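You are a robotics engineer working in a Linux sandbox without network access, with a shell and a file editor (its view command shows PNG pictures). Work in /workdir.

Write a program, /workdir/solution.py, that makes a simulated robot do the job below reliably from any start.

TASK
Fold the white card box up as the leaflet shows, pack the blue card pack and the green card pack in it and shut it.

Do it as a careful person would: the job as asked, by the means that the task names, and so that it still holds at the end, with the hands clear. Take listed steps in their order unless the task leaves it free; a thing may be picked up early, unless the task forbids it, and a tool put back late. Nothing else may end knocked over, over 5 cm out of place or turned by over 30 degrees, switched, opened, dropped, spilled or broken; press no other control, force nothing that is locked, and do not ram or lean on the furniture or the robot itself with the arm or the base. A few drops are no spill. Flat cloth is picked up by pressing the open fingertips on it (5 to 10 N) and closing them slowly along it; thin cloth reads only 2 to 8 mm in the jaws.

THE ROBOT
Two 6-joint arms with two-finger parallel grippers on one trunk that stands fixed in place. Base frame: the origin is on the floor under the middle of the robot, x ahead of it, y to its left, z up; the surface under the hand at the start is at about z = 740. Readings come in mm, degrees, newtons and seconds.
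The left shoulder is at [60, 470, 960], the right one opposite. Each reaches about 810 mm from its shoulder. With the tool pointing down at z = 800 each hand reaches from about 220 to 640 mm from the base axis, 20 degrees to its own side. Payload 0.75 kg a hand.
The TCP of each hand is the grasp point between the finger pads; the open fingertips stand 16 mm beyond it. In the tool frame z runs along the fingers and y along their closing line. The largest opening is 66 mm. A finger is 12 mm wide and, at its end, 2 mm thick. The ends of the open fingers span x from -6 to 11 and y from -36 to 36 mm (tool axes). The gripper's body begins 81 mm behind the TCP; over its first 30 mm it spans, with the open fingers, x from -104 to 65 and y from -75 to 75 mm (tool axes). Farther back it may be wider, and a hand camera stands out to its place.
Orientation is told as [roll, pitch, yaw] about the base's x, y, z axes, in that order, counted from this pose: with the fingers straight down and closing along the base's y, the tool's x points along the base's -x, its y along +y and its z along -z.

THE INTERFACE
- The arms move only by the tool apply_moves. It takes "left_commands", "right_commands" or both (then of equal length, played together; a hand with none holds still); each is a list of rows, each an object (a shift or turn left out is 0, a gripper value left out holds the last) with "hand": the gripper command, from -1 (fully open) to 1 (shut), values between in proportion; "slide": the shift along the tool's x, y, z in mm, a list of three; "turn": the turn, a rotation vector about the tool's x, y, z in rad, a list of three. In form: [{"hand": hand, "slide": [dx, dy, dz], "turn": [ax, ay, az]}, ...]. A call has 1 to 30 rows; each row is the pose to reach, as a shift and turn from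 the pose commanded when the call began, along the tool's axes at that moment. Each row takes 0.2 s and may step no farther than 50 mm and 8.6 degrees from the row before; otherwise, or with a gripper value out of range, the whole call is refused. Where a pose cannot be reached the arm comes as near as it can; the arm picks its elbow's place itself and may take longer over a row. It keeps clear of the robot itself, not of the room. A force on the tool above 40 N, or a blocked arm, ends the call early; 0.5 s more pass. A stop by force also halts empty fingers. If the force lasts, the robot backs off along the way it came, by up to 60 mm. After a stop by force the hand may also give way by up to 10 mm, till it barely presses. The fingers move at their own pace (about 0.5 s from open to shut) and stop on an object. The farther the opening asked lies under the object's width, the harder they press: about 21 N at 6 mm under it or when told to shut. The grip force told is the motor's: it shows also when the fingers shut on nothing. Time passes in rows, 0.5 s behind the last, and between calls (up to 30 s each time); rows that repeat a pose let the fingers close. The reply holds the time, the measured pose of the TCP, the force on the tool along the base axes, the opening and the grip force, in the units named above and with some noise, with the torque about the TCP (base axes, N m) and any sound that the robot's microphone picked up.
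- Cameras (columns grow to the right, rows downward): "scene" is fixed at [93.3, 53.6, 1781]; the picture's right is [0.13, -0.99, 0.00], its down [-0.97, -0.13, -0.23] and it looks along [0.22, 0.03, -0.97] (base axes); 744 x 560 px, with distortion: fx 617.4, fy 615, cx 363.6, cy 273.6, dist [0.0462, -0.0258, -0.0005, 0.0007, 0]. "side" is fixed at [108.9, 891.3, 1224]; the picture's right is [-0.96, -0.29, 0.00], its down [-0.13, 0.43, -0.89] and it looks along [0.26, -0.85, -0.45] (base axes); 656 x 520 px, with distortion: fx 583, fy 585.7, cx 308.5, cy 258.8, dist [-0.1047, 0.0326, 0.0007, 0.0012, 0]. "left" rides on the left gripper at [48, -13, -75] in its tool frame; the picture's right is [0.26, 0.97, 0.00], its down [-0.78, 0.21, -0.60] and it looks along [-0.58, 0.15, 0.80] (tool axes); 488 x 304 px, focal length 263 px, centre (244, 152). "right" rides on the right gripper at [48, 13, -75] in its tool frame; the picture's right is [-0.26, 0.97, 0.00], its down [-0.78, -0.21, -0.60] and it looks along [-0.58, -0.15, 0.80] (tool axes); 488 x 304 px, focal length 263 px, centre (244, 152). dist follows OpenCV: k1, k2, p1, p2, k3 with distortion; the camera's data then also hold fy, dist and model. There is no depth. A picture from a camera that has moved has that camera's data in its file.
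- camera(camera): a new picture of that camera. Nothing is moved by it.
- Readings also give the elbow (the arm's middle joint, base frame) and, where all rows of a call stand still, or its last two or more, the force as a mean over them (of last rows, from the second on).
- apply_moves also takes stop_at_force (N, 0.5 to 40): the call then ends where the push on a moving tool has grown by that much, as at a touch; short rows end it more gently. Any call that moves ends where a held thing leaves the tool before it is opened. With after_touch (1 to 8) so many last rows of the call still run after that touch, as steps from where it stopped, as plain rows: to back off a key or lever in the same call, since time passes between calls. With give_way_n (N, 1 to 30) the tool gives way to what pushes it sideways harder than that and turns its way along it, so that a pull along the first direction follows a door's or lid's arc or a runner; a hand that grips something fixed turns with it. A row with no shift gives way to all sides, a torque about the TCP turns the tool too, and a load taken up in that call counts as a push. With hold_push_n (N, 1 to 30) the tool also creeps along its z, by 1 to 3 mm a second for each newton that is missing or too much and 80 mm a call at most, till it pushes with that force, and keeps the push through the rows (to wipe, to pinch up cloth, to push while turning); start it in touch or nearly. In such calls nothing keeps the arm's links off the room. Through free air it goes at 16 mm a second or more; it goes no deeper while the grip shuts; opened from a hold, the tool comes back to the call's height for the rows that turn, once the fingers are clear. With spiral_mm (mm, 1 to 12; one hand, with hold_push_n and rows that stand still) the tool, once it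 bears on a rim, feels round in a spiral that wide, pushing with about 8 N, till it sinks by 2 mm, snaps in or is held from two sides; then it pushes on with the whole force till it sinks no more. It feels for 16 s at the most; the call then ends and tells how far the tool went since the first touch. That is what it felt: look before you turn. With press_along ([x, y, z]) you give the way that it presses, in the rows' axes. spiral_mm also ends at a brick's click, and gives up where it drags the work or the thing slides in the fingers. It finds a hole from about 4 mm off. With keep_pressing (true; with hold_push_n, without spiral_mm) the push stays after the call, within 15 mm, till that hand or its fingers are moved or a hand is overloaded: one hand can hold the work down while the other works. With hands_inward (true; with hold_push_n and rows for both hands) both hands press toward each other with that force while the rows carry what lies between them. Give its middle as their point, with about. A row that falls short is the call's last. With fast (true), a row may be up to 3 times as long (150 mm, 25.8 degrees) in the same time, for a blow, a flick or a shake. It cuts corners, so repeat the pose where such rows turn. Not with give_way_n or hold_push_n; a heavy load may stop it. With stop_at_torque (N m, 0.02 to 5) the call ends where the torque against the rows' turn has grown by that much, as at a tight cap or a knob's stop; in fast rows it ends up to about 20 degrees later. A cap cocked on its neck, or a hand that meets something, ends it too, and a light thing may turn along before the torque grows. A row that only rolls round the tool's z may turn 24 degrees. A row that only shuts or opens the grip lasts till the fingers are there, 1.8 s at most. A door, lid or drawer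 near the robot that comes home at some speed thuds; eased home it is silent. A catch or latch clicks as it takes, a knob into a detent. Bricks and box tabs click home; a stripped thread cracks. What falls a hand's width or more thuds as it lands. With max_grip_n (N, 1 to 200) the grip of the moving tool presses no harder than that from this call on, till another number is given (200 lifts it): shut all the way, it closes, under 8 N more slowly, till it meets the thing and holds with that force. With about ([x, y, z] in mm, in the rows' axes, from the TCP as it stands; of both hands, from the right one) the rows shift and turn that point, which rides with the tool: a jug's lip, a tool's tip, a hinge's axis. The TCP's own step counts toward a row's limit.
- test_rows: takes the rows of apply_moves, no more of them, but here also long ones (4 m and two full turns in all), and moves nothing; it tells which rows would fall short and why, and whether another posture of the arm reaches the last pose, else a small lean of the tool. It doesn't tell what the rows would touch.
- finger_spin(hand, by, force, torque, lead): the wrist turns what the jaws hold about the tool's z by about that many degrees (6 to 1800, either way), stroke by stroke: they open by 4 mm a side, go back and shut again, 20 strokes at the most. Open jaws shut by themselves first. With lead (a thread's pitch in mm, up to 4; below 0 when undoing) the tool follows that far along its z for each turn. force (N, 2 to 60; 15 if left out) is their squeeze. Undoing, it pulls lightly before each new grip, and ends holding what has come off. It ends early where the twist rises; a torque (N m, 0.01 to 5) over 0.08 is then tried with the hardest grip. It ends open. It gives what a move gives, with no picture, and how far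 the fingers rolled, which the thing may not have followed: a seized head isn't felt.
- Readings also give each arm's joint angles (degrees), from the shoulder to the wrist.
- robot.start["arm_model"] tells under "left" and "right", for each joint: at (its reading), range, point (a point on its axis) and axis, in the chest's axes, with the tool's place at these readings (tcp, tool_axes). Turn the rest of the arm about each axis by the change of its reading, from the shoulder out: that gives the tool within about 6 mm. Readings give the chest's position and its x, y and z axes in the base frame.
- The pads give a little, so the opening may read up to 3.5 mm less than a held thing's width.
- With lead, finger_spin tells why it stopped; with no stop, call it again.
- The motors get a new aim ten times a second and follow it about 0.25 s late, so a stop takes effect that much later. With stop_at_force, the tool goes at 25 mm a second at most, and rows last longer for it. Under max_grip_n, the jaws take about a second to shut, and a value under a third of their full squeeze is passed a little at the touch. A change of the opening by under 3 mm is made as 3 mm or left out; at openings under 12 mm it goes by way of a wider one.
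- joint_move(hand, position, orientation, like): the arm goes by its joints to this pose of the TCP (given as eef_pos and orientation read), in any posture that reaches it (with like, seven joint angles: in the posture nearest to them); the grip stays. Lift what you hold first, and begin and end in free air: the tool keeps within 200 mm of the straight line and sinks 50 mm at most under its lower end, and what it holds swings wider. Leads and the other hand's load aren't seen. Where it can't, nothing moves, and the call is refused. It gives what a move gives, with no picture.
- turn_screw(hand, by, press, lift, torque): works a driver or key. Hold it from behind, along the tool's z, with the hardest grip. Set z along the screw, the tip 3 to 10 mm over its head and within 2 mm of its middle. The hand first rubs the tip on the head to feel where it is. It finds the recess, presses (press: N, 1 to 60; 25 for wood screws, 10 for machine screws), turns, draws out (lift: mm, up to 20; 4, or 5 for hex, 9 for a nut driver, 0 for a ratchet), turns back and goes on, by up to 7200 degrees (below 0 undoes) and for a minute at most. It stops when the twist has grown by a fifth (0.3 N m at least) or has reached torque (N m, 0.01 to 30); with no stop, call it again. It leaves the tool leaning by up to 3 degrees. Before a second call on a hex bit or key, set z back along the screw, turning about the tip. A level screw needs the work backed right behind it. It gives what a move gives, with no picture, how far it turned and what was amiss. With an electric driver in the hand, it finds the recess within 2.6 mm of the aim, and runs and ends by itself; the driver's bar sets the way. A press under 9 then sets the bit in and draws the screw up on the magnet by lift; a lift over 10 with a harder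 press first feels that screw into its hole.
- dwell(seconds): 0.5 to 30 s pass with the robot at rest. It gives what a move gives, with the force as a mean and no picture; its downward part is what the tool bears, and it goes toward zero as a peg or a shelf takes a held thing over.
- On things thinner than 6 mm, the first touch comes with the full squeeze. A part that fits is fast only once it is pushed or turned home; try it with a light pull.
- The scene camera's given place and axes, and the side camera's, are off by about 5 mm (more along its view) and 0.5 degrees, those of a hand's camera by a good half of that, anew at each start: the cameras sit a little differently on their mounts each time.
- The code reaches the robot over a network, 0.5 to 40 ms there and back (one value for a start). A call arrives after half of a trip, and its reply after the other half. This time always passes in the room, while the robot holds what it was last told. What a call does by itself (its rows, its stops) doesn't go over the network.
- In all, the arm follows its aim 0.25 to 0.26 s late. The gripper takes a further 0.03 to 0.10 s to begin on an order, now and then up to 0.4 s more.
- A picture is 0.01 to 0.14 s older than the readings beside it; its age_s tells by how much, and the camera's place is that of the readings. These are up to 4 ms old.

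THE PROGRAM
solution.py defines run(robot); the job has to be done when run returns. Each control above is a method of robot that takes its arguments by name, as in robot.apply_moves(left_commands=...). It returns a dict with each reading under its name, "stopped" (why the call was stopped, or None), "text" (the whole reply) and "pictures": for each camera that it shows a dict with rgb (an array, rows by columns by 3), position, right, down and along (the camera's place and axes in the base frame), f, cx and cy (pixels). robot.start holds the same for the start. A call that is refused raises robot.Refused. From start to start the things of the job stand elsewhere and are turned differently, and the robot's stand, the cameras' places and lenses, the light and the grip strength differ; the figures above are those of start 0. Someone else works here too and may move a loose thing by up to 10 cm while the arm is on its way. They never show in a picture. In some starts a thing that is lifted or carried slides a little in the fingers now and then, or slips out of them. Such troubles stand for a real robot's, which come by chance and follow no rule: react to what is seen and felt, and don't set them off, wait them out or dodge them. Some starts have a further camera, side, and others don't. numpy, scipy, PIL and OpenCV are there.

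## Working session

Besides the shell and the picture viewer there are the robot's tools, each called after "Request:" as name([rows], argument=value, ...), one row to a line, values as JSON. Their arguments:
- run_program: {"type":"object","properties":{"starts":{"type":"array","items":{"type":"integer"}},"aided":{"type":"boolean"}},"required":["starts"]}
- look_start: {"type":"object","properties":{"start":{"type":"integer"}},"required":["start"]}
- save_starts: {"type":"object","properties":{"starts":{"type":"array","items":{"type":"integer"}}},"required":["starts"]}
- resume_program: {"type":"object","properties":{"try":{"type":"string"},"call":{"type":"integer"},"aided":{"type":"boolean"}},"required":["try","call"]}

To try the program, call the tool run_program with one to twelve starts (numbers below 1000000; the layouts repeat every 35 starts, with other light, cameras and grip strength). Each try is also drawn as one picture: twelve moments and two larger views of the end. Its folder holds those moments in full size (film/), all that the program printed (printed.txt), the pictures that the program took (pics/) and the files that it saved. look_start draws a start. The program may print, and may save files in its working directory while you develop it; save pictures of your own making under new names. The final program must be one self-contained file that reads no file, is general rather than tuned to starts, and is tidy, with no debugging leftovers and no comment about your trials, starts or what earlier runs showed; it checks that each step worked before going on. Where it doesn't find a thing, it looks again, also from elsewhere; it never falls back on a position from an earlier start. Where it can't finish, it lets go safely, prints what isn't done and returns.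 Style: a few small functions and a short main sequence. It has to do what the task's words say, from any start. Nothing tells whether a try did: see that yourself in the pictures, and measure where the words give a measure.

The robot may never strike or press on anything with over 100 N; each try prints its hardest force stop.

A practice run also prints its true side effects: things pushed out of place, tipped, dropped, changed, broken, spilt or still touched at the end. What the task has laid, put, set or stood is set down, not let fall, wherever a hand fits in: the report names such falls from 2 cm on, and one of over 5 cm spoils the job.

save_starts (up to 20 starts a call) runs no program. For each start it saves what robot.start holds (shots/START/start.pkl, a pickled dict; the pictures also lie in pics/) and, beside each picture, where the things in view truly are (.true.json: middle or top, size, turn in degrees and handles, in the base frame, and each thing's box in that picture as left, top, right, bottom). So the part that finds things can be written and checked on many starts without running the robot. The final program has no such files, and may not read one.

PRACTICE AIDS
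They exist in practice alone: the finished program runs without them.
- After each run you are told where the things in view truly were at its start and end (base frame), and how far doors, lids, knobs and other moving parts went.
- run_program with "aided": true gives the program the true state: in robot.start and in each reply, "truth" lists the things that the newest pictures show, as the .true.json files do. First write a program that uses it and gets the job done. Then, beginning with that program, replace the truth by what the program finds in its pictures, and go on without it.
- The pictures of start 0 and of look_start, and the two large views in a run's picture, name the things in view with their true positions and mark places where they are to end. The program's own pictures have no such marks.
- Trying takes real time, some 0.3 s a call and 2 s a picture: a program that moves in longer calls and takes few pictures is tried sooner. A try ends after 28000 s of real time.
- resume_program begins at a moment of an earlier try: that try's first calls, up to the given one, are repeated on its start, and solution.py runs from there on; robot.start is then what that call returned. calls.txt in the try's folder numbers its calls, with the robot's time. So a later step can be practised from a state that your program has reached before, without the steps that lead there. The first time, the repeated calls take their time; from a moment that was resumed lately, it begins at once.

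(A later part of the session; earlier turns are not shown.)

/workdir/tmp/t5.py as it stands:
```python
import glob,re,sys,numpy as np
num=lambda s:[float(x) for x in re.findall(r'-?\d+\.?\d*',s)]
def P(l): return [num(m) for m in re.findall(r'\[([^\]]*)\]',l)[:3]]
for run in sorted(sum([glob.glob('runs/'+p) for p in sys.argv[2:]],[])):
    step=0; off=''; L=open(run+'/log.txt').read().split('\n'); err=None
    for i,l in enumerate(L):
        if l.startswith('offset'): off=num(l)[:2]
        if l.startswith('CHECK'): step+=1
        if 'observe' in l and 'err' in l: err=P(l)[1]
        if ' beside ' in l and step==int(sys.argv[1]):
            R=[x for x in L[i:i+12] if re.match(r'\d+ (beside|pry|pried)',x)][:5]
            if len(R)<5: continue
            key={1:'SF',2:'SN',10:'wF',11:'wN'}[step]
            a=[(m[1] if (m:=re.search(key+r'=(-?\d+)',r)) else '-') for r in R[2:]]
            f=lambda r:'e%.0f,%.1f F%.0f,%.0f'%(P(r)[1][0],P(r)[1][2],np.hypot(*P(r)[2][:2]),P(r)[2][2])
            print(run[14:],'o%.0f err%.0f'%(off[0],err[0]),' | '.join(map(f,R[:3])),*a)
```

Request:
run_program(starts=[79,87,91,92,95,97,99,101,104,94,88,102], aided=true)

```text
start 79: the program ran to its end; ended at 1068 s after 378 calls; force stops 0; side effects: none; picture: runs/062_start79/film.png
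truly, at the start (base frame, mm): white card box middle [407.0, 65.0, 741.0], turned 24.0 degrees; blue card pack middle [333.0, -348.0, 748.0], turned 171.0 degrees; white card box inside top [407.0, 66.0, 743.0], turned 24.0 degrees; green card pack middle [505.0, 493.0, 748.0], turned 100.0 degrees; white card box left front ear middle [342.0, -74.0, 741.0], turned to -0.0 degrees (shut 90.0, open 0.0); white card box left side middle [302.0, 18.0, 741.0], turned to -0.0 degrees (shut 90.0, open 0.0); white card box front wall middle [449.0, -30.0, 741.0], turned to -0.0 degrees (shut 90.0, open 0.0); white card box wall top middle [462.0, -59.0, 741.0], turned to -0.0 degrees (shut 90.0, open 0.0); white card box inner wall middle [475.0, -89.0, 741.0], turned to -0.0 degrees (shut 90.0, open 0.0); white card box back wall middle [365.0, 159.0, 741.0], turned to -0.0 degrees (shut 90.0, open 0.0); white card box lid middle [326.0, 249.0, 741.0], turned to -0.0 degrees (shut 90.0, open 0.0); white card box right lid wing middle [419.0, 294.0, 741.0], turned to 0.0 degrees (shut 90.0, open 0.0); white card box right back ear middle [472.0, 203.0, 741.0], turned to 0.0 degrees (shut 90.0, open 0.0); white card box left lid wing middle [229.0, 210.0, 741.0], turned to 0.0 degrees (shut 90.0, open 0.0); white card box left back ear middle [261.0, 109.0, 741.0], turned to 0.0 degrees (shut 90.0, open 0.0); white card box lid flap middle [288.0, 334.0, 741.0], turned to 0.0 degrees (shut 90.0, open 0.0)
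truly, at the end (base frame, mm): white card box middle [354.0, -12.0, 741.0], turned 2.0 degrees; blue card pack middle [392.0, -2.0, 751.0], turned -88.0 degrees; white card box inside top [354.0, -10.0, 743.0], turned 2.0 degrees; green card pack middle [323.0, -5.0, 751.0], turned 92.0 degrees; white card box wall top middle [356.0, -83.0, 799.0], turned to 94.0 degrees (shut 90.0, open 0.0); white card box front wall middle [356.0, -86.0, 771.0], turned to 89.5 degrees (shut 90.0, open 0.0); white card box right front ear middle [413.0, -81.0, 771.0], turned to 89.6 degrees (shut 90.0, open 0.0); corner carton middle [760.0, -455.0, 762.0], turned -94.0 degrees; white card box inner wall middle [356.0, -79.0, 770.0], turned to 85.3 degrees (shut 90.0, open 0.0); white card box lid flap middle [356.0, -75.0, 775.0], turned to 87.7 degrees (shut 90.0, open 0.0); white card box left front ear middle [299.0, -85.0, 771.0], turned to 89.6 degrees (shut 90.0, open 0.0); wax tin middle [760.0, -350.0, 767.0], turned -79.0 degrees
truly, parts that move: white card box left front ear turns from 90 (shut) to 0 (open) degrees: -0 at the start, -5 to 172 on the way, 89.6 at the end; white card box left side turns from 90 (shut) to 0 (open) degrees: -0 at the start, -0 to 137.2 on the way, 89.7 at the end; white card box front wall turns from 90 (shut) to 0 (open) degrees: -0 at the start, -0 to 90.7 on the way, 89.5 at the end; white card box wall top turns from 90 (shut) to 0 (open) degrees: -0 at the start, -0.1 to 96.6 on the way, 94 at the end; white card box inner wall turns from 90 (shut) to 0 (open) degrees: -0 at the start, -0.1 to 110.2 on the way, 85.3 at the end; white card box back wall turns from 90 (shut) to 0 (open) degrees: -0 at the start, -1.5 to 90.5 on the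 way, 89.6 at the end; white card box lid turns from 90 (shut) to 0 (open) degrees: -0 at the start, -0.3 to 91.5 on the way, 91.5 at the end; white card box right lid wing turns from 90 (shut) to 0 (open) degrees: 0 at the start, 0 to 150.8 on the way, 89.8 at the end

start 87: the program ran to its end; ended at 1111 s after 388 calls; force stops 0; side effects: none; picture: runs/062_start87/film.png
truly, at the start (base frame, mm): white card box middle [370.0, 29.0, 741.0], turned -24.0 degrees; blue card pack middle [483.0, -287.0, 748.0], turned -96.0 degrees; white card box inside top [370.0, 31.0, 743.0], turned -24.0 degrees; green card pack middle [373.0, 426.0, 748.0], turned 54.0 degrees; white card box wall top middle [314.0, -94.0, 741.0], turned to -0.0 degrees (shut 90.0, open 0.0); white card box front wall middle [327.0, -65.0, 741.0], turned to -0.0 degrees (shut 90.0, open 0.0); white card box inner wall middle [301.0, -124.0, 741.0], turned to -0.0 degrees (shut 90.0, open 0.0); white card box right front ear middle [434.0, -110.0, 741.0], turned to -0.0 degrees (shut 90.0, open 0.0); white card box left back ear middle [306.0, 168.0, 741.0], turned to 0.0 degrees (shut 90.0, open 0.0); white card box left front ear middle [223.0, -15.0, 741.0], turned to -0.0 degrees (shut 90.0, open 0.0); white card box right side middle [475.0, -18.0, 741.0], turned to -0.0 degrees (shut 90.0, open 0.0); white card box left lid wing middle [359.0, 259.0, 741.0], turned to 0.0 degrees (shut 90.0, open 0.0); white card box left side middle [264.0, 77.0, 741.0], turned to -0.0 degrees (shut 90.0, open 0.0); white card box back wall middle [412.0, 123.0, 741.0], turned to -0.0 degrees (shut 90.0, open 0.0); white card box lid middle [452.0, 213.0, 741.0], turned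 to -0.0 degrees (shut 90.0, open 0.0); white card box right back ear middle [516.0, 73.0, 741.0], turned to 0.0 degrees (shut 90.0, open 0.0)
truly, at the end (base frame, mm): white card box middle [350.0, -16.0, 741.0], turned 1.0 degrees; blue card pack middle [390.0, -11.0, 751.0], turned -90.0 degrees; white card box inside top [350.0, -14.0, 743.0], turned 1.0 degrees; green card pack middle [318.0, -13.0, 751.0], turned -90.0 degrees; white card box wall top middle [351.0, -87.0, 799.0], turned to 93.9 degrees (shut 90.0, open 0.0); white card box front wall middle [351.0, -90.0, 771.0], turned to 89.5 degrees (shut 90.0, open 0.0); corner carton middle [760.0, -455.0, 762.0], turned -94.0 degrees; white card box right front ear middle [408.0, -86.0, 771.0], turned to 89.6 degrees (shut 90.0, open 0.0); white card box inner wall middle [351.0, -83.0, 770.0], turned to 85.3 degrees (shut 90.0, open 0.0); white card box lid flap middle [351.0, -79.0, 778.0], turned to 88.8 degrees (shut 90.0, open 0.0); white card box left front ear middle [294.0, -88.0, 771.0], turned to 89.6 degrees (shut 90.0, open 0.0); wax tin middle [760.0, -350.0, 767.0], turned -79.0 degrees
truly, parts that move: white card box wall top turns from 90 (shut) to 0 (open) degrees: -0 at the start, -0.1 to 95.9 on the way, 93.9 at the end; white card box front wall turns from 90 (shut) to 0 (open) degrees: -0 at the start, -0 to 90.6 on the way, 89.5 at the end; white card box inner wall turns from 90 (shut) to 0 (open) degrees: -0 at the start, -0 to 109.6 on the way, 85.3 at the end; white card box right front ear turns from 90 (shut) to 0 (open) degrees: -0 at the start, -6.6 to 169.2 on the way, 89.6 at the end; white card box left back ear turns from 90 (shut) to 0 (open) degrees: 0 at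 the start, -8.6 to 172 on the way, 93.9 at the end; white card box left front ear turns from 90 (shut) to 0 (open) degrees: -0 at the start, -8.7 to 172 on the way, 89.6 at the end; white card box right side turns from 90 (shut) to 0 (open) degrees: -0 at the start, -0 to 138 on the way, 89.7 at the end; white card box left lid wing turns from 90 (shut) to 0 (open) degrees: 0 at the start, 0 to 148.9 on the way, 88.6 at the end

start 91: the program ran to its end; ended at 1125 s after 424 calls; force stops 0; side effects: none; picture: runs/062_start91/film.png
truly, at the start (base frame, mm): white card box middle [411.0, 89.0, 741.0], turned 34.0 degrees; blue card pack middle [450.0, -309.0, 748.0], turned -136.0 degrees; white card box inside top [410.0, 90.0, 743.0], turned 34.0 degrees; green card pack middle [500.0, 509.0, 748.0], turned 2.0 degrees; white card box left front ear middle [372.0, -59.0, 741.0], turned to -0.0 degrees (shut 90.0, open 0.0); white card box left side middle [315.0, 24.0, 741.0], turned to -0.0 degrees (shut 90.0, open 0.0); white card box front wall middle [469.0, 4.0, 741.0], turned to -0.0 degrees (shut 90.0, open 0.0); white card box wall top middle [487.0, -23.0, 741.0], turned to -0.0 degrees (shut 90.0, open 0.0); white card box inner wall middle [505.0, -49.0, 741.0], turned to -0.0 degrees (shut 90.0, open 0.0); white card box left back ear middle [259.0, 107.0, 741.0], turned to 0.0 degrees (shut 90.0, open 0.0); white card box right lid wing middle [381.0, 317.0, 741.0], turned to 0.0 degrees (shut 90.0, open 0.0); white card box right back ear middle [450.0, 237.0, 741.0], turned to 0.0 degrees (shut 90.0, open 0.0); white card box lid middle [297.0, 255.0, 741.0], turned to -0.0 degrees (shut 90.0, open 0.0); white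 card box back wall middle [353.0, 174.0, 741.0], turned to -0.0 degrees (shut 90.0, open 0.0); white card box lid flap middle [245.0, 332.0, 741.0], turned to 0.0 degrees (shut 90.0, open 0.0); white card box right front ear middle [563.0, 71.0, 741.0], turned to -0.0 degrees (shut 90.0, open 0.0)
truly, at the end (base frame, mm): green card pack middle [324.0, -7.0, 751.0], turned -89.0 degrees; white card box wall top middle [359.0, -88.0, 799.0], turned to 93.5 degrees (shut 90.0, open 0.0); white card box front wall middle [359.0, -91.0, 771.0], turned to 89.5 degrees (shut 90.0, open 0.0); corner carton middle [760.0, -455.0, 762.0], turned -94.0 degrees; white card box inner wall middle [359.0, -84.0, 770.0], turned to 85.8 degrees (shut 90.0, open 0.0); white card box lid flap middle [359.0, -79.0, 774.0], turned to 87.6 degrees (shut 90.0, open 0.0); wax tin middle [760.0, -350.0, 767.0], turned -79.0 degrees
truly, parts that move: white card box left front ear turns from 90 (shut) to 0 (open) degrees: -0 at the start, -2.7 to 172 on the way, 89.6 at the end; white card box left side turns from 90 (shut) to 0 (open) degrees: -0 at the start, -0 to 135.9 on the way, 89.6 at the end; white card box front wall turns from 90 (shut) to 0 (open) degrees: -0 at the start, -0 to 90.6 on the way, 89.5 at the end; white card box wall top turns from 90 (shut) to 0 (open) degrees: -0 at the start, -0.1 to 97.8 on the way, 93.5 at the end; white card box inner wall turns from 90 (shut) to 0 (open) degrees: -0 at the start, -0 to 110.9 on the way, 85.8 at the end; white card box left back ear turns from 90 (shut) to 0 (open) degrees: 0 at the start, -2.7 to 172 on the way, 93.8 at the end; white card box right lid wing turns from 90 (shut) to 0 (open) degrees: 0 at the start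, 0 to 149.6 on the way, 89 at the end; white card box right back ear turns from 90 (shut) to 0 (open) degrees: 0 at the start, -4.2 to 172 on the way, 92.5 at the end

start 92: the program ran to its end; ended at 1400 s after 517 calls; force stops 0; side effects: none; picture: runs/062_start92/film.png
truly, at the start (base frame, mm): white card box middle [389.0, -6.0, 741.0], turned -10.0 degrees; blue card pack middle [336.0, -261.0, 748.0], turned 146.0 degrees; white card box inside top [390.0, -5.0, 743.0], turned -10.0 degrees; green card pack middle [461.0, 477.0, 748.0], turned 54.0 degrees; white card box lid flap middle [440.0, 284.0, 741.0], turned to 0.0 degrees (shut 90.0, open 0.0); white card box lid middle [424.0, 192.0, 741.0], turned to -0.0 degrees (shut 90.0, open 0.0); white card box right lid wing middle [527.0, 177.0, 741.0], turned to 0.0 degrees (shut 90.0, open 0.0); white card box left lid wing middle [322.0, 213.0, 741.0], turned to 0.0 degrees (shut 90.0, open 0.0); white card box front wall middle [372.0, -108.0, 741.0], turned to -0.0 degrees (shut 90.0, open 0.0); white card box wall top middle [366.0, -140.0, 741.0], turned to -0.0 degrees (shut 90.0, open 0.0); white card box inner wall middle [361.0, -172.0, 741.0], turned to -0.0 degrees (shut 90.0, open 0.0); white card box left front ear middle [258.0, -85.0, 741.0], turned to -0.0 degrees (shut 90.0, open 0.0); white card box back wall middle [407.0, 95.0, 741.0], turned to -0.0 degrees (shut 90.0, open 0.0); white card box left side middle [275.0, 13.0, 741.0], turned to -0.0 degrees (shut 90.0, open 0.0); white card box right back ear middle [520.0, 72.0, 741.0], turned to 0.0 degrees (shut 90.0, open 0.0); white card box right front ear middle [486.0, -125.0, 741.0],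 turned to -0.0 degrees (shut 90.0, open 0.0)
truly, at the end (base frame, mm): green card pack middle [314.0, -32.0, 751.0], turned -87.0 degrees; white card box wall top middle [350.0, -107.0, 799.0], turned to 92.8 degrees (shut 90.0, open 0.0); white card box front wall middle [350.0, -111.0, 771.0], turned to 89.5 degrees (shut 90.0, open 0.0); white card box inner wall middle [350.0, -104.0, 771.0], turned to 86.5 degrees (shut 90.0, open 0.0); corner carton middle [760.0, -455.0, 762.0], turned -94.0 degrees; wax tin middle [760.0, -350.0, 767.0], turned -79.0 degrees
truly, parts that move: white card box lid flap turns from 90 (shut) to 0 (open) degrees: 0 at the start, 0 to 117 on the way, 87 at the end; white card box lid turns from 90 (shut) to 0 (open) degrees: -0 at the start, -0.2 to 92.9 on the way, 91.8 at the end; white card box right lid wing turns from 90 (shut) to 0 (open) degrees: 0 at the start, 0 to 150.9 on the way, 89.5 at the end; white card box left lid wing turns from 90 (shut) to 0 (open) degrees: 0 at the start, 0 to 149.6 on the way, 88.8 at the end; white card box front wall turns from 90 (shut) to 0 (open) degrees: -0 at the start, -0 to 90.7 on the way, 89.5 at the end; white card box wall top turns from 90 (shut) to 0 (open) degrees: -0 at the start, -0.2 to 94 on the way, 92.8 at the end; white card box inner wall turns from 90 (shut) to 0 (open) degrees: -0 at the start, -0 to 112 on the way, 86.5 at the end; white card box left front ear turns from 90 (shut) to 0 (open) degrees: -0 at the start, -10.4 to 172 on the way, 89.6 at the end

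start 95: the program ran to its end; ended at 1092 s after 385 calls; force stops 0; side effects: none; picture: runs/062_start95/film.png
truly, at the start (base frame, mm): white card box middle [424.0, 20.0, 741.0], turned -7.0 degrees; blue card pack middle [359.0, -289.0, 748.0], turned 161.0 degrees; white card box inside top [424.0, 21.0, 743.0], turned -7.0 degrees; green card pack middle [515.0, 509.0, 748.0], turned 31.0 degrees; white card box left front ear middle [297.0, -66.0, 741.0], turned to -0.0 degrees (shut 90.0, open 0.0); white card box front wall middle [411.0, -83.0, 741.0], turned to -0.0 degrees (shut 90.0, open 0.0); white card box wall top middle [407.0, -115.0, 741.0], turned to -0.0 degrees (shut 90.0, open 0.0); white card box inner wall middle [403.0, -147.0, 741.0], turned to -0.0 degrees (shut 90.0, open 0.0); white card box left side middle [309.0, 34.0, 741.0], turned to -0.0 degrees (shut 90.0, open 0.0); white card box left back ear middle [321.0, 133.0, 741.0], turned to 0.0 degrees (shut 90.0, open 0.0); white card box left lid wing middle [345.0, 235.0, 741.0], turned to 0.0 degrees (shut 90.0, open 0.0); white card box right front ear middle [526.0, -94.0, 741.0], turned to -0.0 degrees (shut 90.0, open 0.0); white card box back wall middle [436.0, 122.0, 741.0], turned to -0.0 degrees (shut 90.0, open 0.0); white card box right side middle [539.0, 6.0, 741.0], turned to -0.0 degrees (shut 90.0, open 0.0); white card box lid middle [448.0, 219.0, 741.0], turned to -0.0 degrees (shut 90.0, open 0.0); white card box lid flap middle [460.0, 312.0, 741.0], turned to 0.0 degrees (shut 90.0, open 0.0)
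truly, at the end (base frame, mm): white card box middle [356.0, -16.0, 741.0], turned -1.0 degrees; blue card pack middle [391.0, -11.0, 751.0], turned -90.0 degrees; white card box inside top [356.0, -14.0, 743.0], turned -1.0 degrees; green card pack middle [323.0, -10.0, 751.0], turned -90.0 degrees; white card box wall top middle [355.0, -87.0, 799.0], turned to 93.5 degrees (shut 90.0, open 0.0); white card box front wall middle [355.0, -90.0, 771.0], turned to 89.5 degrees (shut 90.0, open 0.0); white card box right front ear middle [412.0, -88.0, 771.0], turned to 89.6 degrees (shut 90.0, open 0.0); corner carton middle [760.0, -455.0, 762.0], turned -94.0 degrees; white card box inner wall middle [355.0, -83.0, 770.0], turned to 85.8 degrees (shut 90.0, open 0.0); white card box lid flap middle [355.0, -79.0, 775.0], turned to 87.9 degrees (shut 90.0, open 0.0); white card box left front ear middle [298.0, -86.0, 771.0], turned to 89.6 degrees (shut 90.0, open 0.0); wax tin middle [760.0, -350.0, 767.0], turned -79.0 degrees
truly, parts that move: white card box left front ear turns from 90 (shut) to 0 (open) degrees: -0 at the start, -7.6 to 172 on the way, 89.6 at the end; white card box front wall turns from 90 (shut) to 0 (open) degrees: -0 at the start, -0 to 90.6 on the way, 89.5 at the end; white card box wall top turns from 90 (shut) to 0 (open) degrees: -0 at the start, -0.1 to 93.6 on the way, 93.5 at the end; white card box inner wall turns from 90 (shut) to 0 (open) degrees: -0 at the start, -0 to 111.2 on the way, 85.8 at the end; white card box left side turns from 90 (shut) to 0 (open) degrees: -0 at the start, -0 to 138.5 on the way, 89.6 at the end; white card box left back ear turns from 90 (shut) to 0 (open) degrees: 0 at the start, -7.6 to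 172 on the way, 93.9 at the end; white card box left lid wing turns from 90 (shut) to 0 (open) degrees: 0 at the start, 0 to 148.6 on the way, 88.4 at the end; white card box right front ear turns from 90 (shut) to 0 (open) degrees: -0 at the start, -9.5 to 169.7 on the way, 89.6 at the end

start 97: the program ran to its end; ended at 1124 s after 412 calls; force stops 0; side effects: none; picture: runs/062_start97/film.png
truly, at the start (base frame, mm): white card box middle [386.0, 5.0, 741.0], turned 27.0 degrees; blue card pack middle [431.0, -319.0, 748.0], turned 172.0 degrees; white card box inside top [386.0, 7.0, 743.0], turned 27.0 degrees; green card pack middle [298.0, 470.0, 748.0], turned 76.0 degrees; white card box left front ear middle [330.0, -137.0, 741.0], turned to -0.0 degrees (shut 90.0, open 0.0); white card box left side middle [284.0, -48.0, 741.0], turned to -0.0 degrees (shut 90.0, open 0.0); white card box front wall middle [434.0, -87.0, 741.0], turned to -0.0 degrees (shut 90.0, open 0.0); white card box wall top middle [449.0, -115.0, 741.0], turned to -0.0 degrees (shut 90.0, open 0.0); white card box inner wall middle [463.0, -144.0, 741.0], turned to -0.0 degrees (shut 90.0, open 0.0); white card box left back ear middle [238.0, 41.0, 741.0], turned to 0.0 degrees (shut 90.0, open 0.0); white card box lid middle [294.0, 184.0, 741.0], turned to -0.0 degrees (shut 90.0, open 0.0); white card box back wall middle [339.0, 97.0, 741.0], turned to -0.0 degrees (shut 90.0, open 0.0); white card box right lid wing middle [385.0, 235.0, 741.0], turned to 0.0 degrees (shut 90.0, open 0.0); white card box left lid wing middle [200.0, 139.0, 741.0], turned to 0.0 degrees (shut 90.0, open 0.0); white card box right front ear middle [535.0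, -31.0, 741.0], turned to -0.0 degrees (shut 90.0, open 0.0); white card box lid flap middle [251.0, 267.0, 741.0], turned to 0.0 degrees (shut 90.0, open 0.0)
truly, at the end (base frame, mm): white card box middle [355.0, -15.0, 741.0], turned 0.0 degrees; green card pack middle [322.0, -5.0, 751.0], turned 90.0 degrees; white card box wall top middle [355.0, -86.0, 799.0], turned to 92.7 degrees (shut 90.0, open 0.0); corner carton middle [760.0, -455.0, 762.0], turned -94.0 degrees; white card box front wall middle [355.0, -89.0, 771.0], turned to 89.5 degrees (shut 90.0, open 0.0); white card box inner wall middle [355.0, -82.0, 771.0], turned to 86.6 degrees (shut 90.0, open 0.0); white card box lid flap middle [355.0, -78.0, 774.0], turned to 87.5 degrees (shut 90.0, open 0.0); wax tin middle [760.0, -350.0, 767.0], turned -79.0 degrees
truly, parts that move: white card box left front ear turns from 90 (shut) to 0 (open) degrees: -0 at the start, -8 to 172 on the way, 89.6 at the end; white card box left side turns from 90 (shut) to 0 (open) degrees: -0 at the start, -0 to 138.7 on the way, 89.5 at the end; white card box front wall turns from 90 (shut) to 0 (open) degrees: -0 at the start, -0 to 90.8 on the way, 89.5 at the end; white card box wall top turns from 90 (shut) to 0 (open) degrees: -0 at the start, -0.1 to 94 on the way, 92.7 at the end; white card box inner wall turns from 90 (shut) to 0 (open) degrees: -0 at the start, -0 to 111.5 on the way, 86.6 at the end; white card box left back ear turns from 90 (shut) to 0 (open) degrees: 0 at the start, -8 to 172 on the way, 92.3 at the end; white card box lid turns from 90 (shut) to 0 (open) degrees: -0 at the start, -2.2 to 91.9 on the way, 91.9 at the end; white card box back wall turns from 90 (shut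) to 0 (open) degrees: -0 at the start, -0.4 to 90.5 on the way, 88.1 at the end

start 99: the program ran to its end; ended at 1144 s after 423 calls; force stops 0; side effects: none; picture: runs/062_start99/film.png
truly, at the start (base frame, mm): white card box middle [421.0, 105.0, 741.0], turned 4.0 degrees; blue card pack middle [430.0, -198.0, 748.0], turned 147.0 degrees; white card box inside top [421.0, 106.0, 743.0], turned 4.0 degrees; green card pack middle [326.0, 471.0, 748.0], turned 99.0 degrees; white card box lid middle [407.0, 305.0, 741.0], turned to -0.0 degrees (shut 90.0, open 0.0); white card box left lid wing middle [303.0, 301.0, 741.0], turned to 0.0 degrees (shut 90.0, open 0.0); white card box lid flap middle [400.0, 398.0, 741.0], turned to 0.0 degrees (shut 90.0, open 0.0); white card box back wall middle [414.0, 208.0, 741.0], turned to -0.0 degrees (shut 90.0, open 0.0); white card box left front ear middle [313.0, -4.0, 741.0], turned to -0.0 degrees (shut 90.0, open 0.0); white card box right lid wing middle [510.0, 316.0, 741.0], turned to 0.0 degrees (shut 90.0, open 0.0); white card box left back ear middle [299.0, 196.0, 741.0], turned to 0.0 degrees (shut 90.0, open 0.0); white card box left side middle [306.0, 96.0, 741.0], turned to -0.0 degrees (shut 90.0, open 0.0); white card box front wall middle [429.0, 2.0, 741.0], turned to -0.0 degrees (shut 90.0, open 0.0); white card box right back ear middle [529.0, 213.0, 741.0], turned to 0.0 degrees (shut 90.0, open 0.0); white card box wall top middle [431.0, -31.0, 741.0], turned to -0.0 degrees (shut 90.0, open 0.0); white card box inner wall middle [433.0, -63.0, 741.0], turned to -0.0 degrees (shut 90.0, open 0.0)
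truly, at the end (base frame, mm): green card pack middle [322.0, -2.0, 751.0], turned 91.0 degrees; white card box wall top middle [355.0, -83.0, 799.0], turned to 93.9 degrees (shut 90.0, open 0.0); white card box front wall middle [355.0, -86.0, 771.0], turned to 89.5 degrees (shut 90.0, open 0.0); corner carton middle [760.0, -405.0, 762.0], turned -94.0 degrees; white card box inner wall middle [355.0, -79.0, 770.0], turned to 85.4 degrees (shut 90.0, open 0.0); white card box lid flap middle [355.0, -75.0, 776.0], turned to 88.2 degrees (shut 90.0, open 0.0)
truly, parts that move: white card box lid turns from 90 (shut) to 0 (open) degrees: -0 at the start, -2.2 to 91.3 on the way, 91.3 at the end; white card box left lid wing turns from 90 (shut) to 0 (open) degrees: 0 at the start, 0 to 148.3 on the way, 88.2 at the end; white card box lid flap turns from 90 (shut) to 0 (open) degrees: 0 at the start, 0 to 120.1 on the way, 88.2 at the end; white card box back wall turns from 90 (shut) to 0 (open) degrees: -0 at the start, -1.4 to 90.5 on the way, 89.3 at the end; white card box left front ear turns from 90 (shut) to 0 (open) degrees: -0 at the start, -4.8 to 172 on the way, 89.6 at the end; white card box right lid wing turns from 90 (shut) to 0 (open) degrees: 0 at the start, 0 to 150.3 on the way, 89.5 at the end; white card box left back ear turns from 90 (shut) to 0 (open) degrees: 0 at the start, -4.8 to 172 on the way, 93.9 at the end; white card box left side turns from 90 (shut) to 0 (open) degrees: -0 at the start, -0 to 137.1 on the way, 89.7 at the end

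start 101: the program ran to its end; ended at 483 s after 167 calls; force stops 0; side effects: none; picture: runs/062_start101/film.png
truly, at the start (base frame, mm): white card box middle [386.0, 207.0, 741.0], turned -28.0 degrees; blue card pack middle [504.0, -190.0, 748.0], turned -83.0 degrees; white card box inside top [387.0, 208.0, 743.0], turned -28.0 degrees; green card pack middle [313.0, 468.0, 748.0], turned -105.0 degrees; white card box left back ear middle [331.0, 349.0, 741.0], turned to 0.0 degrees (shut 90.0, open 0.0); white card box left lid wing middle [390.0, 436.0, 741.0], turned to 0.0 degrees (shut 90.0, open 0.0); white card box left side middle [284.0, 261.0, 741.0], turned to -0.0 degrees (shut 90.0, open 0.0); white card box back wall middle [434.0, 298.0, 741.0], turned to -0.0 degrees (shut 90.0, open 0.0); white card box lid middle [480.0, 385.0, 741.0], turned to -0.0 degrees (shut 90.0, open 0.0); white card box lid flap middle [523.0, 468.0, 741.0], turned to 0.0 degrees (shut 90.0, open 0.0); white card box left front ear middle [237.0, 172.0, 741.0], turned to -0.0 degrees (shut 90.0, open 0.0); white card box right lid wing middle [573.0, 340.0, 741.0], turned to 0.0 degrees (shut 90.0, open 0.0); white card box right back ear middle [535.0, 242.0, 741.0], turned to 0.0 degrees (shut 90.0, open 0.0); white card box front wall middle [338.0, 115.0, 741.0], turned to -0.0 degrees (shut 90.0, open 0.0); white card box right side middle [488.0, 153.0, 741.0], turned to -0.0 degrees (shut 90.0, open 0.0); white card box wall top middle [323.0, 87.0, 741.0], turned to -0.0 degrees (shut 90.0, open 0.0)
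truly, at the end (base frame, mm): white card box middle [364.0, -30.0, 742.0], turned 24.0 degrees; blue card pack middle [504.0, -343.0, 748.0], turned -84.0 degrees; white card box inside top [364.0, -29.0, 743.0], turned 24.0 degrees; green card pack middle [318.0, 524.0, 748.0], turned -105.0 degrees; white card box inner wall middle [434.0, -183.0, 742.0], turned to 0.0 degrees (shut 90.0, open 0.0); white card box left front ear middle [319.0, -160.0, 770.0], turned to -12.6 degrees (shut 90.0, open 0.0); white card box lid flap middle [242.0, 238.0, 741.0], turned to 0.0 degrees (shut 90.0, open 0.0); white card box right lid wing middle [374.0, 199.0, 742.0], turned to 0.1 degrees (shut 90.0, open 0.0); white card box wall top middle [420.0, -154.0, 742.0], turned to -0.0 degrees (shut 90.0, open 0.0); white card box front wall middle [407.0, -124.0, 742.0], turned to 0.0 degrees (shut 90.0, open 0.0); white card box lid middle [281.0, 153.0, 742.0], turned to -0.0 degrees (shut 90.0, open 0.0); white card box right front ear middle [489.0, -84.0, 770.0], turned to -0.8 degrees (shut 90.0, open 0.0); corner carton middle [760.0, -355.0, 762.0], turned -94.0 degrees; white card box left side middle [284.0, -67.0, 771.0], turned to 87.1 degrees (shut 90.0, open 0.0)
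truly, parts that move: white card box left back ear turns from 90 (shut) to 0 (open) degrees: 0 at the start, -27.1 to 0.1 on the way, -12.6 at the end; white card box left lid wing turns from 90 (shut) to 0 (open) degrees: 0 at the start, 0 to 0.1 on the way, 0.1 at the end; white card box left side turns from 90 (shut) to 0 (open) degrees: -0 at the start, -0 to 146 on the way, 87.1 at the end; white card box back wall turns from 90 (shut) to 0 (open) degrees: -0 at the start, -0 to -0 on the way, 0 at the end; white card box lid turns from 90 (shut) to 0 (open) degrees: -0 at the start, -0 to -0 on the way, -0 at the end; white card box lid flap turns from 90 (shut) to 0 (open) degrees: 0 at the start, 0 to 0 on the way, 0 at the end; white card box left front ear turns from 90 (shut) to 0 (open) degrees: -0 at the start, -27.1 to -0 on the way, -12.6 at the end; white card box right lid wing turns from 90 (shut) to 0 (open) degrees: 0 at the start, 0 to 0.1 on the way, 0.1 at the end

start 104: the program ran to its end; ended at 1198 s after 415 calls; force stops 0; side effects: none; picture: runs/062_start104/film.png
truly, at the start (base frame, mm): white card box middle [400.0, 32.0, 741.0], turned 18.0 degrees; blue card pack middle [364.0, -252.0, 748.0], turned 95.0 degrees; white card box inside top [399.0, 34.0, 743.0], turned 18.0 degrees; green card pack middle [347.0, 419.0, 748.0], turned -106.0 degrees; white card box back wall middle [368.0, 130.0, 741.0], turned to -0.0 degrees (shut 90.0, open 0.0); white card box lid middle [337.0, 223.0, 741.0], turned to -0.0 degrees (shut 90.0, open 0.0); white card box right lid wing middle [434.0, 259.0, 741.0], turned to 0.0 degrees (shut 90.0, open 0.0); white card box right back ear middle [478.0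, 164.0, 741.0], turned to 0.0 degrees (shut 90.0, open 0.0); white card box left lid wing middle [237.0, 194.0, 741.0], turned to 0.0 degrees (shut 90.0, open 0.0); white card box lid flap middle [308.0, 312.0, 741.0], turned to -0.0 degrees (shut 90.0, open 0.0); white card box left back ear middle [259.0, 91.0, 741.0], turned to 0.0 degrees (shut 90.0, open 0.0); white card box right side middle [510.0, 69.0, 741.0], turned to -0.0 degrees (shut 90.0, open 0.0); white card box left side middle [290.0, -4.0, 741.0], turned to -0.0 degrees (shut 90.0, open 0.0); white card box left front ear middle [322.0, -99.0, 741.0], turned to -0.0 degrees (shut 90.0, open 0.0); white card box front wall middle [432.0, -66.0, 741.0], turned to -0.0 degrees (shut 90.0, open 0.0); white card box wall top middle [443.0, -97.0, 741.0], turned to -0.0 degrees (shut 90.0, open 0.0)
truly, at the end (base frame, mm): white card box middle [355.0, -20.0, 741.0], turned 0.0 degrees; blue card pack middle [393.0, -13.0, 751.0], turned 90.0 degrees; white card box inside top [355.0, -18.0, 743.0], turned 0.0 degrees; green card pack middle [323.0, -9.0, 751.0], turned -90.0 degrees; white card box wall top middle [355.0, -91.0, 799.0], turned to 93.8 degrees (shut 90.0, open 0.0); white card box front wall middle [355.0, -94.0, 771.0], turned to 89.5 degrees (shut 90.0, open 0.0); white card box right front ear middle [412.0, -91.0, 771.0], turned to 89.6 degrees (shut 90.0, open 0.0); white card box inner wall middle [355.0, -87.0, 770.0], turned to 85.5 degrees (shut 90.0, open 0.0); white card box lid flap middle [355.0, -83.0, 776.0], turned to 88.0 degrees (shut 90.0, open 0.0); white card box left front ear middle [298.0, -91.0, 771.0], turned to 89.6 degrees (shut 90.0, open 0.0); corner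 carton middle [760.0, -455.0, 762.0], turned -94.0 degrees; wax tin middle [760.0, -350.0, 767.0], turned -79.0 degrees
truly, parts that move: white card box back wall turns from 90 (shut) to 0 (open) degrees: -0 at the start, -0.6 to 90.5 on the way, 88.8 at the end; white card box lid turns from 90 (shut) to 0 (open) degrees: -0 at the start, -2.1 to 90.8 on the way, 90.8 at the end; white card box right lid wing turns from 90 (shut) to 0 (open) degrees: 0 at the start, 0 to 153.3 on the way, 91.4 at the end; white card box right back ear turns from 90 (shut) to 0 (open) degrees: 0 at the start, -5.1 to 172 on the way, 92.9 at the end; white card box left lid wing turns from 90 (shut) to 0 (open) degrees: 0 at the start, 0 to 151.1 on the way, 90 at the end; white card box lid flap turns from 90 (shut) to 0 (open) degrees: -0 at the start, -0 to 117.6 on the way, 88 at the end; white card box left back ear turns from 90 (shut) to 0 (open) degrees: 0 at the start, -6.6 to 172 on the way, 94.1 at the end; white card box right side turns from 90 (shut) to 0 (open) degrees: -0 at the start, -0 to 137.3 on the way, 89.6 at the end

start 94: the program ran to its end; ended at 1076 s after 402 calls; force stops 0; side effects: none; picture: runs/062_start94/film.png
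truly, at the start (base frame, mm): white card box middle [323.0, 54.0, 741.0], turned 23.0 degrees; blue card pack middle [477.0, -337.0, 748.0], turned -135.0 degrees; white card box inside top [322.0, 56.0, 743.0], turned 23.0 degrees; green card pack middle [457.0, 415.0, 748.0], turned 82.0 degrees; white card box wall top middle [376.0, -70.0, 741.0], turned to -0.0 degrees (shut 90.0, open 0.0); white card box front wall middle [363.0, -40.0, 741.0], turned to -0.0 degrees (shut 90.0, open 0.0); white card box inner wall middle [389.0, -99.0, 741.0], turned to -0.0 degrees (shut 90.0, open 0.0); white card box left front ear middle [256.0, -83.0, 741.0], turned to -0.0 degrees (shut 90.0, open 0.0); white card box right front ear middle [468.0, 8.0, 741.0], turned to -0.0 degrees (shut 90.0, open 0.0); white card box left side middle [216.0, 9.0, 741.0], turned to -0.0 degrees (shut 90.0, open 0.0); white card box right side middle [429.0, 100.0, 741.0], turned to -0.0 degrees (shut 90.0, open 0.0); white card box right back ear middle [389.0, 192.0, 741.0], turned to 0.0 degrees (shut 90.0, open 0.0); white card box right lid wing middle [337.0, 284.0, 741.0], turned to 0.0 degrees (shut 90.0, open 0.0); white card box back wall middle [282.0, 149.0, 741.0], turned to -0.0 degrees (shut 90.0, open 0.0); white card box lid middle [243.0, 239.0, 741.0], turned to -0.0 degrees (shut 90.0, open 0.0); leaflet middle [608.0, 99.0, 873.0], turned -91.0 degrees
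truly, at the end (base frame, mm): green card pack middle [323.0, -4.0, 751.0], turned 92.0 degrees; corner carton middle [660.0, -455.0, 762.0], turned -94.0 degrees; wax tin middle [660.0, -350.0, 767.0], turned -79.0 degrees; chalk tub middle [740.0, 530.0, 777.0], turned -96.0 degrees; staple carton middle [660.0, -240.0, 762.0], turned -103.0 degrees; paste tub middle [760.0, -450.0, 777.0], turned -82.0 degrees; white card box wall top middle [358.0, -81.0, 799.0], turned to 93.9 degrees (shut 90.0, open 0.0); white card box front wall middle [358.0, -85.0, 771.0], turned to 89.5 degrees (shut 90.0, open 0.0); white card box inner wall middle [357.0, -77.0, 770.0], turned to 85.4 degrees (shut 90.0, open 0.0); white card box lid flap middle [357.0, -73.0, 774.0], turned to 87.3 degrees (shut 90.0, open 0.0); eyelet carton middle [760.0, -340.0, 762.0], turned -88.0 degrees
truly, parts that move: white card box wall top turns from 90 (shut) to 0 (open) degrees: -0 at the start, -0.1 to 94 on the way, 93.9 at the end; white card box front wall turns from 90 (shut) to 0 (open) degrees: -0 at the start, -0 to 90.7 on the way, 89.5 at the end; white card box inner wall turns from 90 (shut) to 0 (open) degrees: -0 at the start, -0.1 to 109 on the way, 85.4 at the end; white card box left front ear turns from 90 (shut) to 0 (open) degrees: -0 at the start, -8.3 to 172 on the way, 89.6 at the end; white card box right front ear turns from 90 (shut) to 0 (open) degrees: -0 at the start, -6.6 to 169.9 on the way, 89.6 at the end; white card box left side turns from 90 (shut) to 0 (open) degrees: -0 at the start, -0 to 138.8 on the way, 89.7 at the end; white card box right side turns from 90 (shut) to 0 (open) degrees: -0 at the start, -0 to 138 on the way, 89.7 at the end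; white card box right back ear turns from 90 (shut) to 0 (open) degrees: 0 at the start, -6.6 to 172 on the way, 91 at the end

start 88: the program ran to its end; ended at 1093 s after 406 calls; force stops 0; side effects: none; picture: runs/062_start88/film.png
truly, at the start (base frame, mm): white card box middle [282.0, 109.0, 741.0], turned -26.0 degrees; blue card pack middle [354.0, -200.0, 748.0], turned 105.0 degrees; white card box inside top [283.0, 111.0, 743.0], turned -26.0 degrees; green card pack middle [481.0, 505.0, 748.0], turned -67.0 degrees; white card box right front ear middle [341.0, -31.0, 741.0], turned to -0.0 degrees (shut 90.0, open 0.0); white card box right side middle [385.0, 58.0, 741.0], turned to -0.0 degrees (shut 90.0, open 0.0); white card box front wall middle [236.0, 17.0, 741.0], turned to -0.0 degrees (shut 90.0, open 0.0); white card box wall top middle [222.0, -12.0, 741.0], turned to -0.0 degrees (shut 90.0, open 0.0); white card box inner wall middle [208.0, -41.0, 741.0], turned to -0.0 degrees (shut 90.0, open 0.0); white card box left lid wing middle [279.0, 339.0, 741.0], turned to 0.0 degrees (shut 90.0, open 0.0); white card box lid middle [371.0, 290.0, 741.0], turned to -0.0 degrees (shut 90.0, open 0.0); white card box lid flap middle [412.0, 374.0, 741.0], turned to 0.0 degrees (shut 90.0, open 0.0); white card box right back ear middle [430.0, 148.0, 741.0], turned to 0.0 degrees (shut 90.0, open 0.0); white card box left back ear middle [223.0, 250.0, 741.0], turned to 0.0 degrees (shut 90.0, open 0.0); white card box back wall middle [327.0, 202.0, 741.0], turned to -0.0 degrees (shut 90.0, open 0.0); white card box right lid wing middle [466.0, 247.0, 741.0], turned to 0.0 degrees (shut 90.0, open 0.0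)
truly, at the end (base frame, mm): white card box middle [352.0, -9.0, 741.0], turned 1.0 degrees; green card pack middle [320.0, 0.0, 751.0], turned -89.0 degrees; corner carton middle [660.0, -405.0, 762.0], turned -94.0 degrees; wax tin middle [660.0, -300.0, 767.0], turned -79.0 degrees; chalk tub middle [740.0, 580.0, 777.0], turned -96.0 degrees; white card box wall top middle [353.0, -80.0, 799.0], turned to 94.0 degrees (shut 90.0, open 0.0); white card box front wall middle [353.0, -83.0, 771.0], turned to 89.5 degrees (shut 90.0, open 0.0); paste tub middle [760.0, -400.0, 777.0], turned -82.0 degrees; white card box inner wall middle [353.0, -76.0, 770.0], turned to 85.3 degrees (shut 90.0, open 0.0); white card box lid flap middle [353.0, -72.0, 774.0], turned to 87.5 degrees (shut 90.0, open 0.0); staple carton middle [660.0, -190.0, 762.0], turned -103.0 degrees; leaflet middle [657.0, 202.0, 873.0], turned -82.0 degrees
truly, parts that move: white card box right front ear turns from 90 (shut) to 0 (open) degrees: -0 at the start, -8.3 to 170.7 on the way, 89.6 at the end; white card box right side turns from 90 (shut) to 0 (open) degrees: -0 at the start, -0 to 138.8 on the way, 89.7 at the end; white card box front wall turns from 90 (shut) to 0 (open) degrees: -0 at the start, -0 to 90.6 on the way, 89.5 at the end; white card box wall top turns from 90 (shut) to 0 (open) degrees: -0 at the start, -0.1 to 97 on the way, 94 at the end; white card box inner wall turns from 90 (shut) to 0 (open) degrees: -0 at the start, -0.1 to 110 on the way, 85.3 at the end; white card box left lid wing turns from 90 (shut) to 0 (open) degrees: 0 at the start, 0 to 150.7 on the way, 89.7 at the end; white card box lid turns from 90 (shut) to 0 (open) degrees: -0 at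 the start, -2.2 to 91.7 on the way, 91.7 at the end; white card box lid flap turns from 90 (shut) to 0 (open) degrees: 0 at the start, 0 to 117.2 on the way, 87.5 at the end

start 102: the program ran to its end; ended at 1084 s after 398 calls; force stops 0; side effects: none; picture: runs/062_start102/film.png
truly, at the start (base frame, mm): white card box middle [345.0, 41.0, 741.0], turned 2.0 degrees; blue card pack middle [427.0, -232.0, 748.0], turned -13.0 degrees; white card box inside top [345.0, 43.0, 743.0], turned 2.0 degrees; green card pack middle [368.0, 496.0, 748.0], turned 152.0 degrees; white card box lid flap middle [334.0, 335.0, 741.0], turned to 0.0 degrees (shut 90.0, open 0.0); white card box lid middle [338.0, 242.0, 741.0], turned to -0.0 degrees (shut 90.0, open 0.0); white card box right lid wing middle [442.0, 249.0, 741.0], turned to 0.0 degrees (shut 90.0, open 0.0); white card box left lid wing middle [234.0, 242.0, 741.0], turned to 0.0 degrees (shut 90.0, open 0.0); white card box back wall middle [342.0, 144.0, 741.0], turned to -0.0 degrees (shut 90.0, open 0.0); white card box left front ear middle [234.0, -63.0, 741.0], turned to -0.0 degrees (shut 90.0, open 0.0); white card box right back ear middle [457.0, 145.0, 741.0], turned to 0.0 degrees (shut 90.0, open 0.0); white card box front wall middle [349.0, -62.0, 741.0], turned to -0.0 degrees (shut 90.0, open 0.0); white card box left side middle [230.0, 37.0, 741.0], turned to -0.0 degrees (shut 90.0, open 0.0); white card box wall top middle [351.0, -95.0, 741.0], turned to -0.0 degrees (shut 90.0, open 0.0); white card box inner wall middle [352.0, -126.0, 741.0], turned to -0.0 degrees (shut 90.0, open 0.0); white card box left back ear middle [226.0, 137.0, 741.0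], turned to 0.0 degrees (shut 90.0, open 0.0)
truly, at the end (base frame, mm): green card pack middle [316.0, -11.0, 751.0], turned 89.0 degrees; corner carton middle [660.0, -455.0, 762.0], turned -94.0 degrees; wax tin middle [660.0, -350.0, 767.0], turned -79.0 degrees; chalk tub middle [740.0, 530.0, 777.0], turned -96.0 degrees; white card box wall top middle [347.0, -91.0, 799.0], turned to 93.8 degrees (shut 90.0, open 0.0); white card box front wall middle [347.0, -95.0, 771.0], turned to 89.5 degrees (shut 90.0, open 0.0); staple carton middle [660.0, -240.0, 762.0], turned -103.0 degrees; white card box inner wall middle [347.0, -88.0, 770.0], turned to 85.5 degrees (shut 90.0, open 0.0); white card box lid flap middle [347.0, -83.0, 774.0], turned to 87.6 degrees (shut 90.0, open 0.0); paste tub middle [760.0, -450.0, 777.0], turned -82.0 degrees
truly, parts that move: white card box lid flap turns from 90 (shut) to 0 (open) degrees: 0 at the start, 0 to 118 on the way, 87.6 at the end; white card box lid turns from 90 (shut) to 0 (open) degrees: -0 at the start, -2.2 to 91.6 on the way, 91.6 at the end; white card box right lid wing turns from 90 (shut) to 0 (open) degrees: 0 at the start, 0 to 151 on the way, 89.9 at the end; white card box left lid wing turns from 90 (shut) to 0 (open) degrees: 0 at the start, 0 to 148.7 on the way, 88.5 at the end; white card box back wall turns from 90 (shut) to 0 (open) degrees: -0 at the start, -1.3 to 90.5 on the way, 88.6 at the end; white card box left front ear turns from 90 (shut) to 0 (open) degrees: -0 at the start, -5.6 to 172 on the way, 89.6 at the end; white card box right back ear turns from 90 (shut) to 0 (open) degrees: 0 at the start, -6.9 to 172 on the way, 92.5 at the end; white card box front wall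 turns from 90 (shut) to 0 (open) degrees: -0 at the start, -0 to 90.6 on the way, 89.5 at the end
```

```bash
cd /workdir && dev/log.sh '' 'RETRY|FAIL|!!|without' | grep -v "click, click" | grep -v ^checkp | head -50; python3 tmp/t5.py 2 '062*'; dev/log.sh 101 'beside|pry|pried|held|observe|RETRY|near|!!|offset|calib' 75 170 | head -40
```

```text
===== runs/062_start101
calib without side
RETRY None ['near side']
RETRY None ['near side']
RETRY None ['near side']
RETRY None ['near side']
FAILED not folded far enough: near side
===== runs/062_start102
===== runs/062_start104
calib without side
RETRY the box does not come to its place ['far back ear', 'near back ear']
===== runs/062_start79
calib without side
===== runs/062_start87
calib without side
===== runs/062_start88
===== runs/062_start91
 !! call 198 ['stopped in row 8 (right hand): the held thing left the tool; the commanded pose is now the measured one']
 !! call 201 ['stopped in row 4 (right hand): the held thing left the tool; the commanded pose is now the measured one']
===== runs/062_start92
RETRY the box does not come to its place ['far back ear', 'near back ear']
RETRY None ['lid']
RETRY None ['lid']
RETRY None ['lid']
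RETRY None ['lid']
FAILED not folded far enough: lid
===== runs/062_start94
===== runs/062_start95
calib without side
===== runs/062_start97
===== runs/062_start99
101 o-0 err4 e-0,0.8 F8,7 | e-1,-0.2 F19,1 | e0,-4.1 F15,-3 17 56 30
101 o-0 err3 e-3,0.8 F7,5 | e-25,3.6 F1,0 | e-26,8.7 F0,-3 81 81 81
101 o-0 err4 e-7,1.2 F4,4 | e-23,4.1 F1,0 | e-26,7.2 F0,-2 80 80 80
101 o-0 err4 e-3,1.1 F6,5 | e-23,3.7 F1,0 | e-25,7.5 F0,-2 79 79 79
102 o10 err0 e7,0.9 F20,17 | e-2,0.4 F20,8 | e0,-4.4 F14,-3 16 50 26
104 o0 err0 e-1,1.1 F8,7 | e-1,0.3 F16,3 | e-0,-4.2 F14,-3 17 53 27
79 o3 err-1 e5,0.9 F15,15 | e-2,0.2 F18,4 | e-0,-4.4 F15,-3 16 52 26
87 o2 err0 e2,1.0 F13,13 | e-1,0.1 F17,5 | e0,-3.0 F16,-3 18 54 30
88 o1 err1 e2,0.8 F10,8 | e-1,0.1 F19,4 | e1,-5.5 F15,-4 15 51 27
91 o-2 err-0 e6,1.2 F23,23 | e-3,1.0 F19,7 | e-1,-6.9 F15,-4 13 47 25
92 o6 err-0 e-0,1.1 F4,4 | e-2,0.6 F19,6 | e-0,-3.3 F14,-3 17 52 27
94 o-4 err-0 e4,1.3 F12,14 | e-2,0.8 F17,4 | e-0,-3.9 F13,-3 16 51 26
95 o-0 err2 e-0,1.4 F9,8 | e-1,0.2 F18,6 | e1,-3.2 F14,-3 18 54 28
97 o0 err-1 e3,1.1 F14,14 | e-0,0.2 F16,2 | e1,-4.4 F16,-3 16 54 28
99 o2 err1 e-1,1.3 F9,5 | e-2,0.5 F17,4 | e-0,-3.0 F15,-3 18 56 29
===== runs/062_start101
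75 [321.2 -10. -3.3] err[2.7 1.4 0.7] SF:81
81 [361.5 -19.5 18. ] err[4. 0.9 1. ]
86 [369.6 -9.5 23.6] err[4.1 0.9 0.6]
90 beside R[24.9 2.4 4.8] e[-0.4 2.4 0.8] F[-6 -5 7] w66 L[-113.2 -30.5 3.4] e[ 3.2 -0.5 -0.4] F[-1 2 20] w40 | box[367 -12 741] 23 t0 SF=81
91 pry 0 R[24.3 2.5 4.6] e[-1. 2.5 -0.2] F[-17 -8 1] w66 | 
92 pry 21 R[21.4 3. 21.5] e[ 0. 3. -4.1] F[-13 -7 -3] w66 | SN=17
93 pry 52 R[-1.2 3.8 53.1] e[-4.2 3.8 2.6] F[-10 -9 8] w66 | SN=56
95 pried | SN=30
102 held R[-66.6 0.8 35. ] e[0.3 0.8 1. ] F[-5 -3 6] w66 | box[371 -14 741] 25 t0 SN=137 eNF=-5 eNB=-5
106 [373.1 -10.3 25.6] err[2.6 2.1 0.6] SN:69
RETRY None ['near side']
110 beside R[22.6 0.9 4.8] e[-2.7 0.9 0.8] F[-6 -3 5] w66 L[-116.3 -30.5 3.4] e[ 0.1 -0.5 -0.4] F[ 0 0 20] w40 | SN=81
111 pry 0 R[-0. 16.3 8.5] e[-25.3 16.3 3.6] F[-1 -1 0] w66 | box[368 -17 741] 25 t0
112 pry 21 R[-4.3 16.5 34.3] e[-25.7 16.5 8.7] F[ 0 0 -3] w66 | box[366 -18 741] 25 t0
113 pry 52 R[-11.3 13.6 51.3] e[-14.3 13.6 0.8] F[-1 0 -2] w66 | 
115 pried | 
122 held R[-66.4 2.4 34.5] e[0.5 2.4 0.5] F[-6 -5 8] w66 | box[367 -20 741] 25 t0 SN=146 eNF=-26 eNB=-26
126 [370.1 -17.9 25. ] err[3.6 1.5 0. ] eNF:0/-12
RETRY None ['near side']
130 beside R[17.9 6.7 5.1] e[-7.3 6.7 1.2] F[-2 -4 4] w66 L[-113.8 -31.1 3.5] e[ 2.6 -1.1 -0.3] F[-3 5 23] w40 | box[368 -22 741] 25 t0 SN=80 eNF=-12 eNB=-12
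131 pry 0 R[ 1.9 16.2 8.9] e[-23.3 16.2 4.1] F[-1 -1 0] w66 | box[366 -24 741] 25 t0
132 pry 21 R[-4.9 15.7 32.8] e[-26.3 15.7 7.2] F[ 0 0 -2] w66 | box[364 -25 741] 24 t0
133 pry 52 R[-11.1 12.2 51.6] e[-14. 12.2 1.1] F[ 0 0 -2] w66 | 
135 pried | 
142 held R[-67.6 2.8 33.3] e[-0.7 2.8 -0.7] F[-6 -6 8] w66 | SN=146 eNF=-27 eNB=-27
146 [368.7 -23.1 24.7] err[4.2 1.3 0.7] eNF:0/-13
RETRY None ['near side']
150 beside R[22.5 1. 5. ] e[-2.8 1. 1.1] F[-5 -3 5] w66 L[-114.8 -30. 3.5] e[ 1.6 0. -0.3] F[-2 3 20] w40 | box[367 -27 741] 24 t0 SN=79 eNF=-13 eNB=-13
151 pry 0 R[ 2. 15.2 8.5] e[-23.3 15.2 3.7] F[-1 -1 0] w66 | box[365 -29 741] 24 t0
152 pry 21 R[-3.6 15.4 33.1] e[-25. 15.4 7.5] F[ 0 0 -2] w66 | 
153 pry 52 R[-10. 12.7 50.3] e[-13. 12.7 -0.2] F[ 0 0 -2] w66 | 
155 pried | 
162 held R[-68.1 3.6 33.8] e[-1.2 3.6 -0.2] F[-6 -5 7] w66 | SN=146 eNF=-26 eNB=-26
166 [368.2 -28.5 24.7] err[4.8 0.9 0.7] SN:68/87 eNF:0/-13
RETRY None ['near side']
FAILED not folded far enough: near side
checkpoints 33 76 least fit 0.9
```

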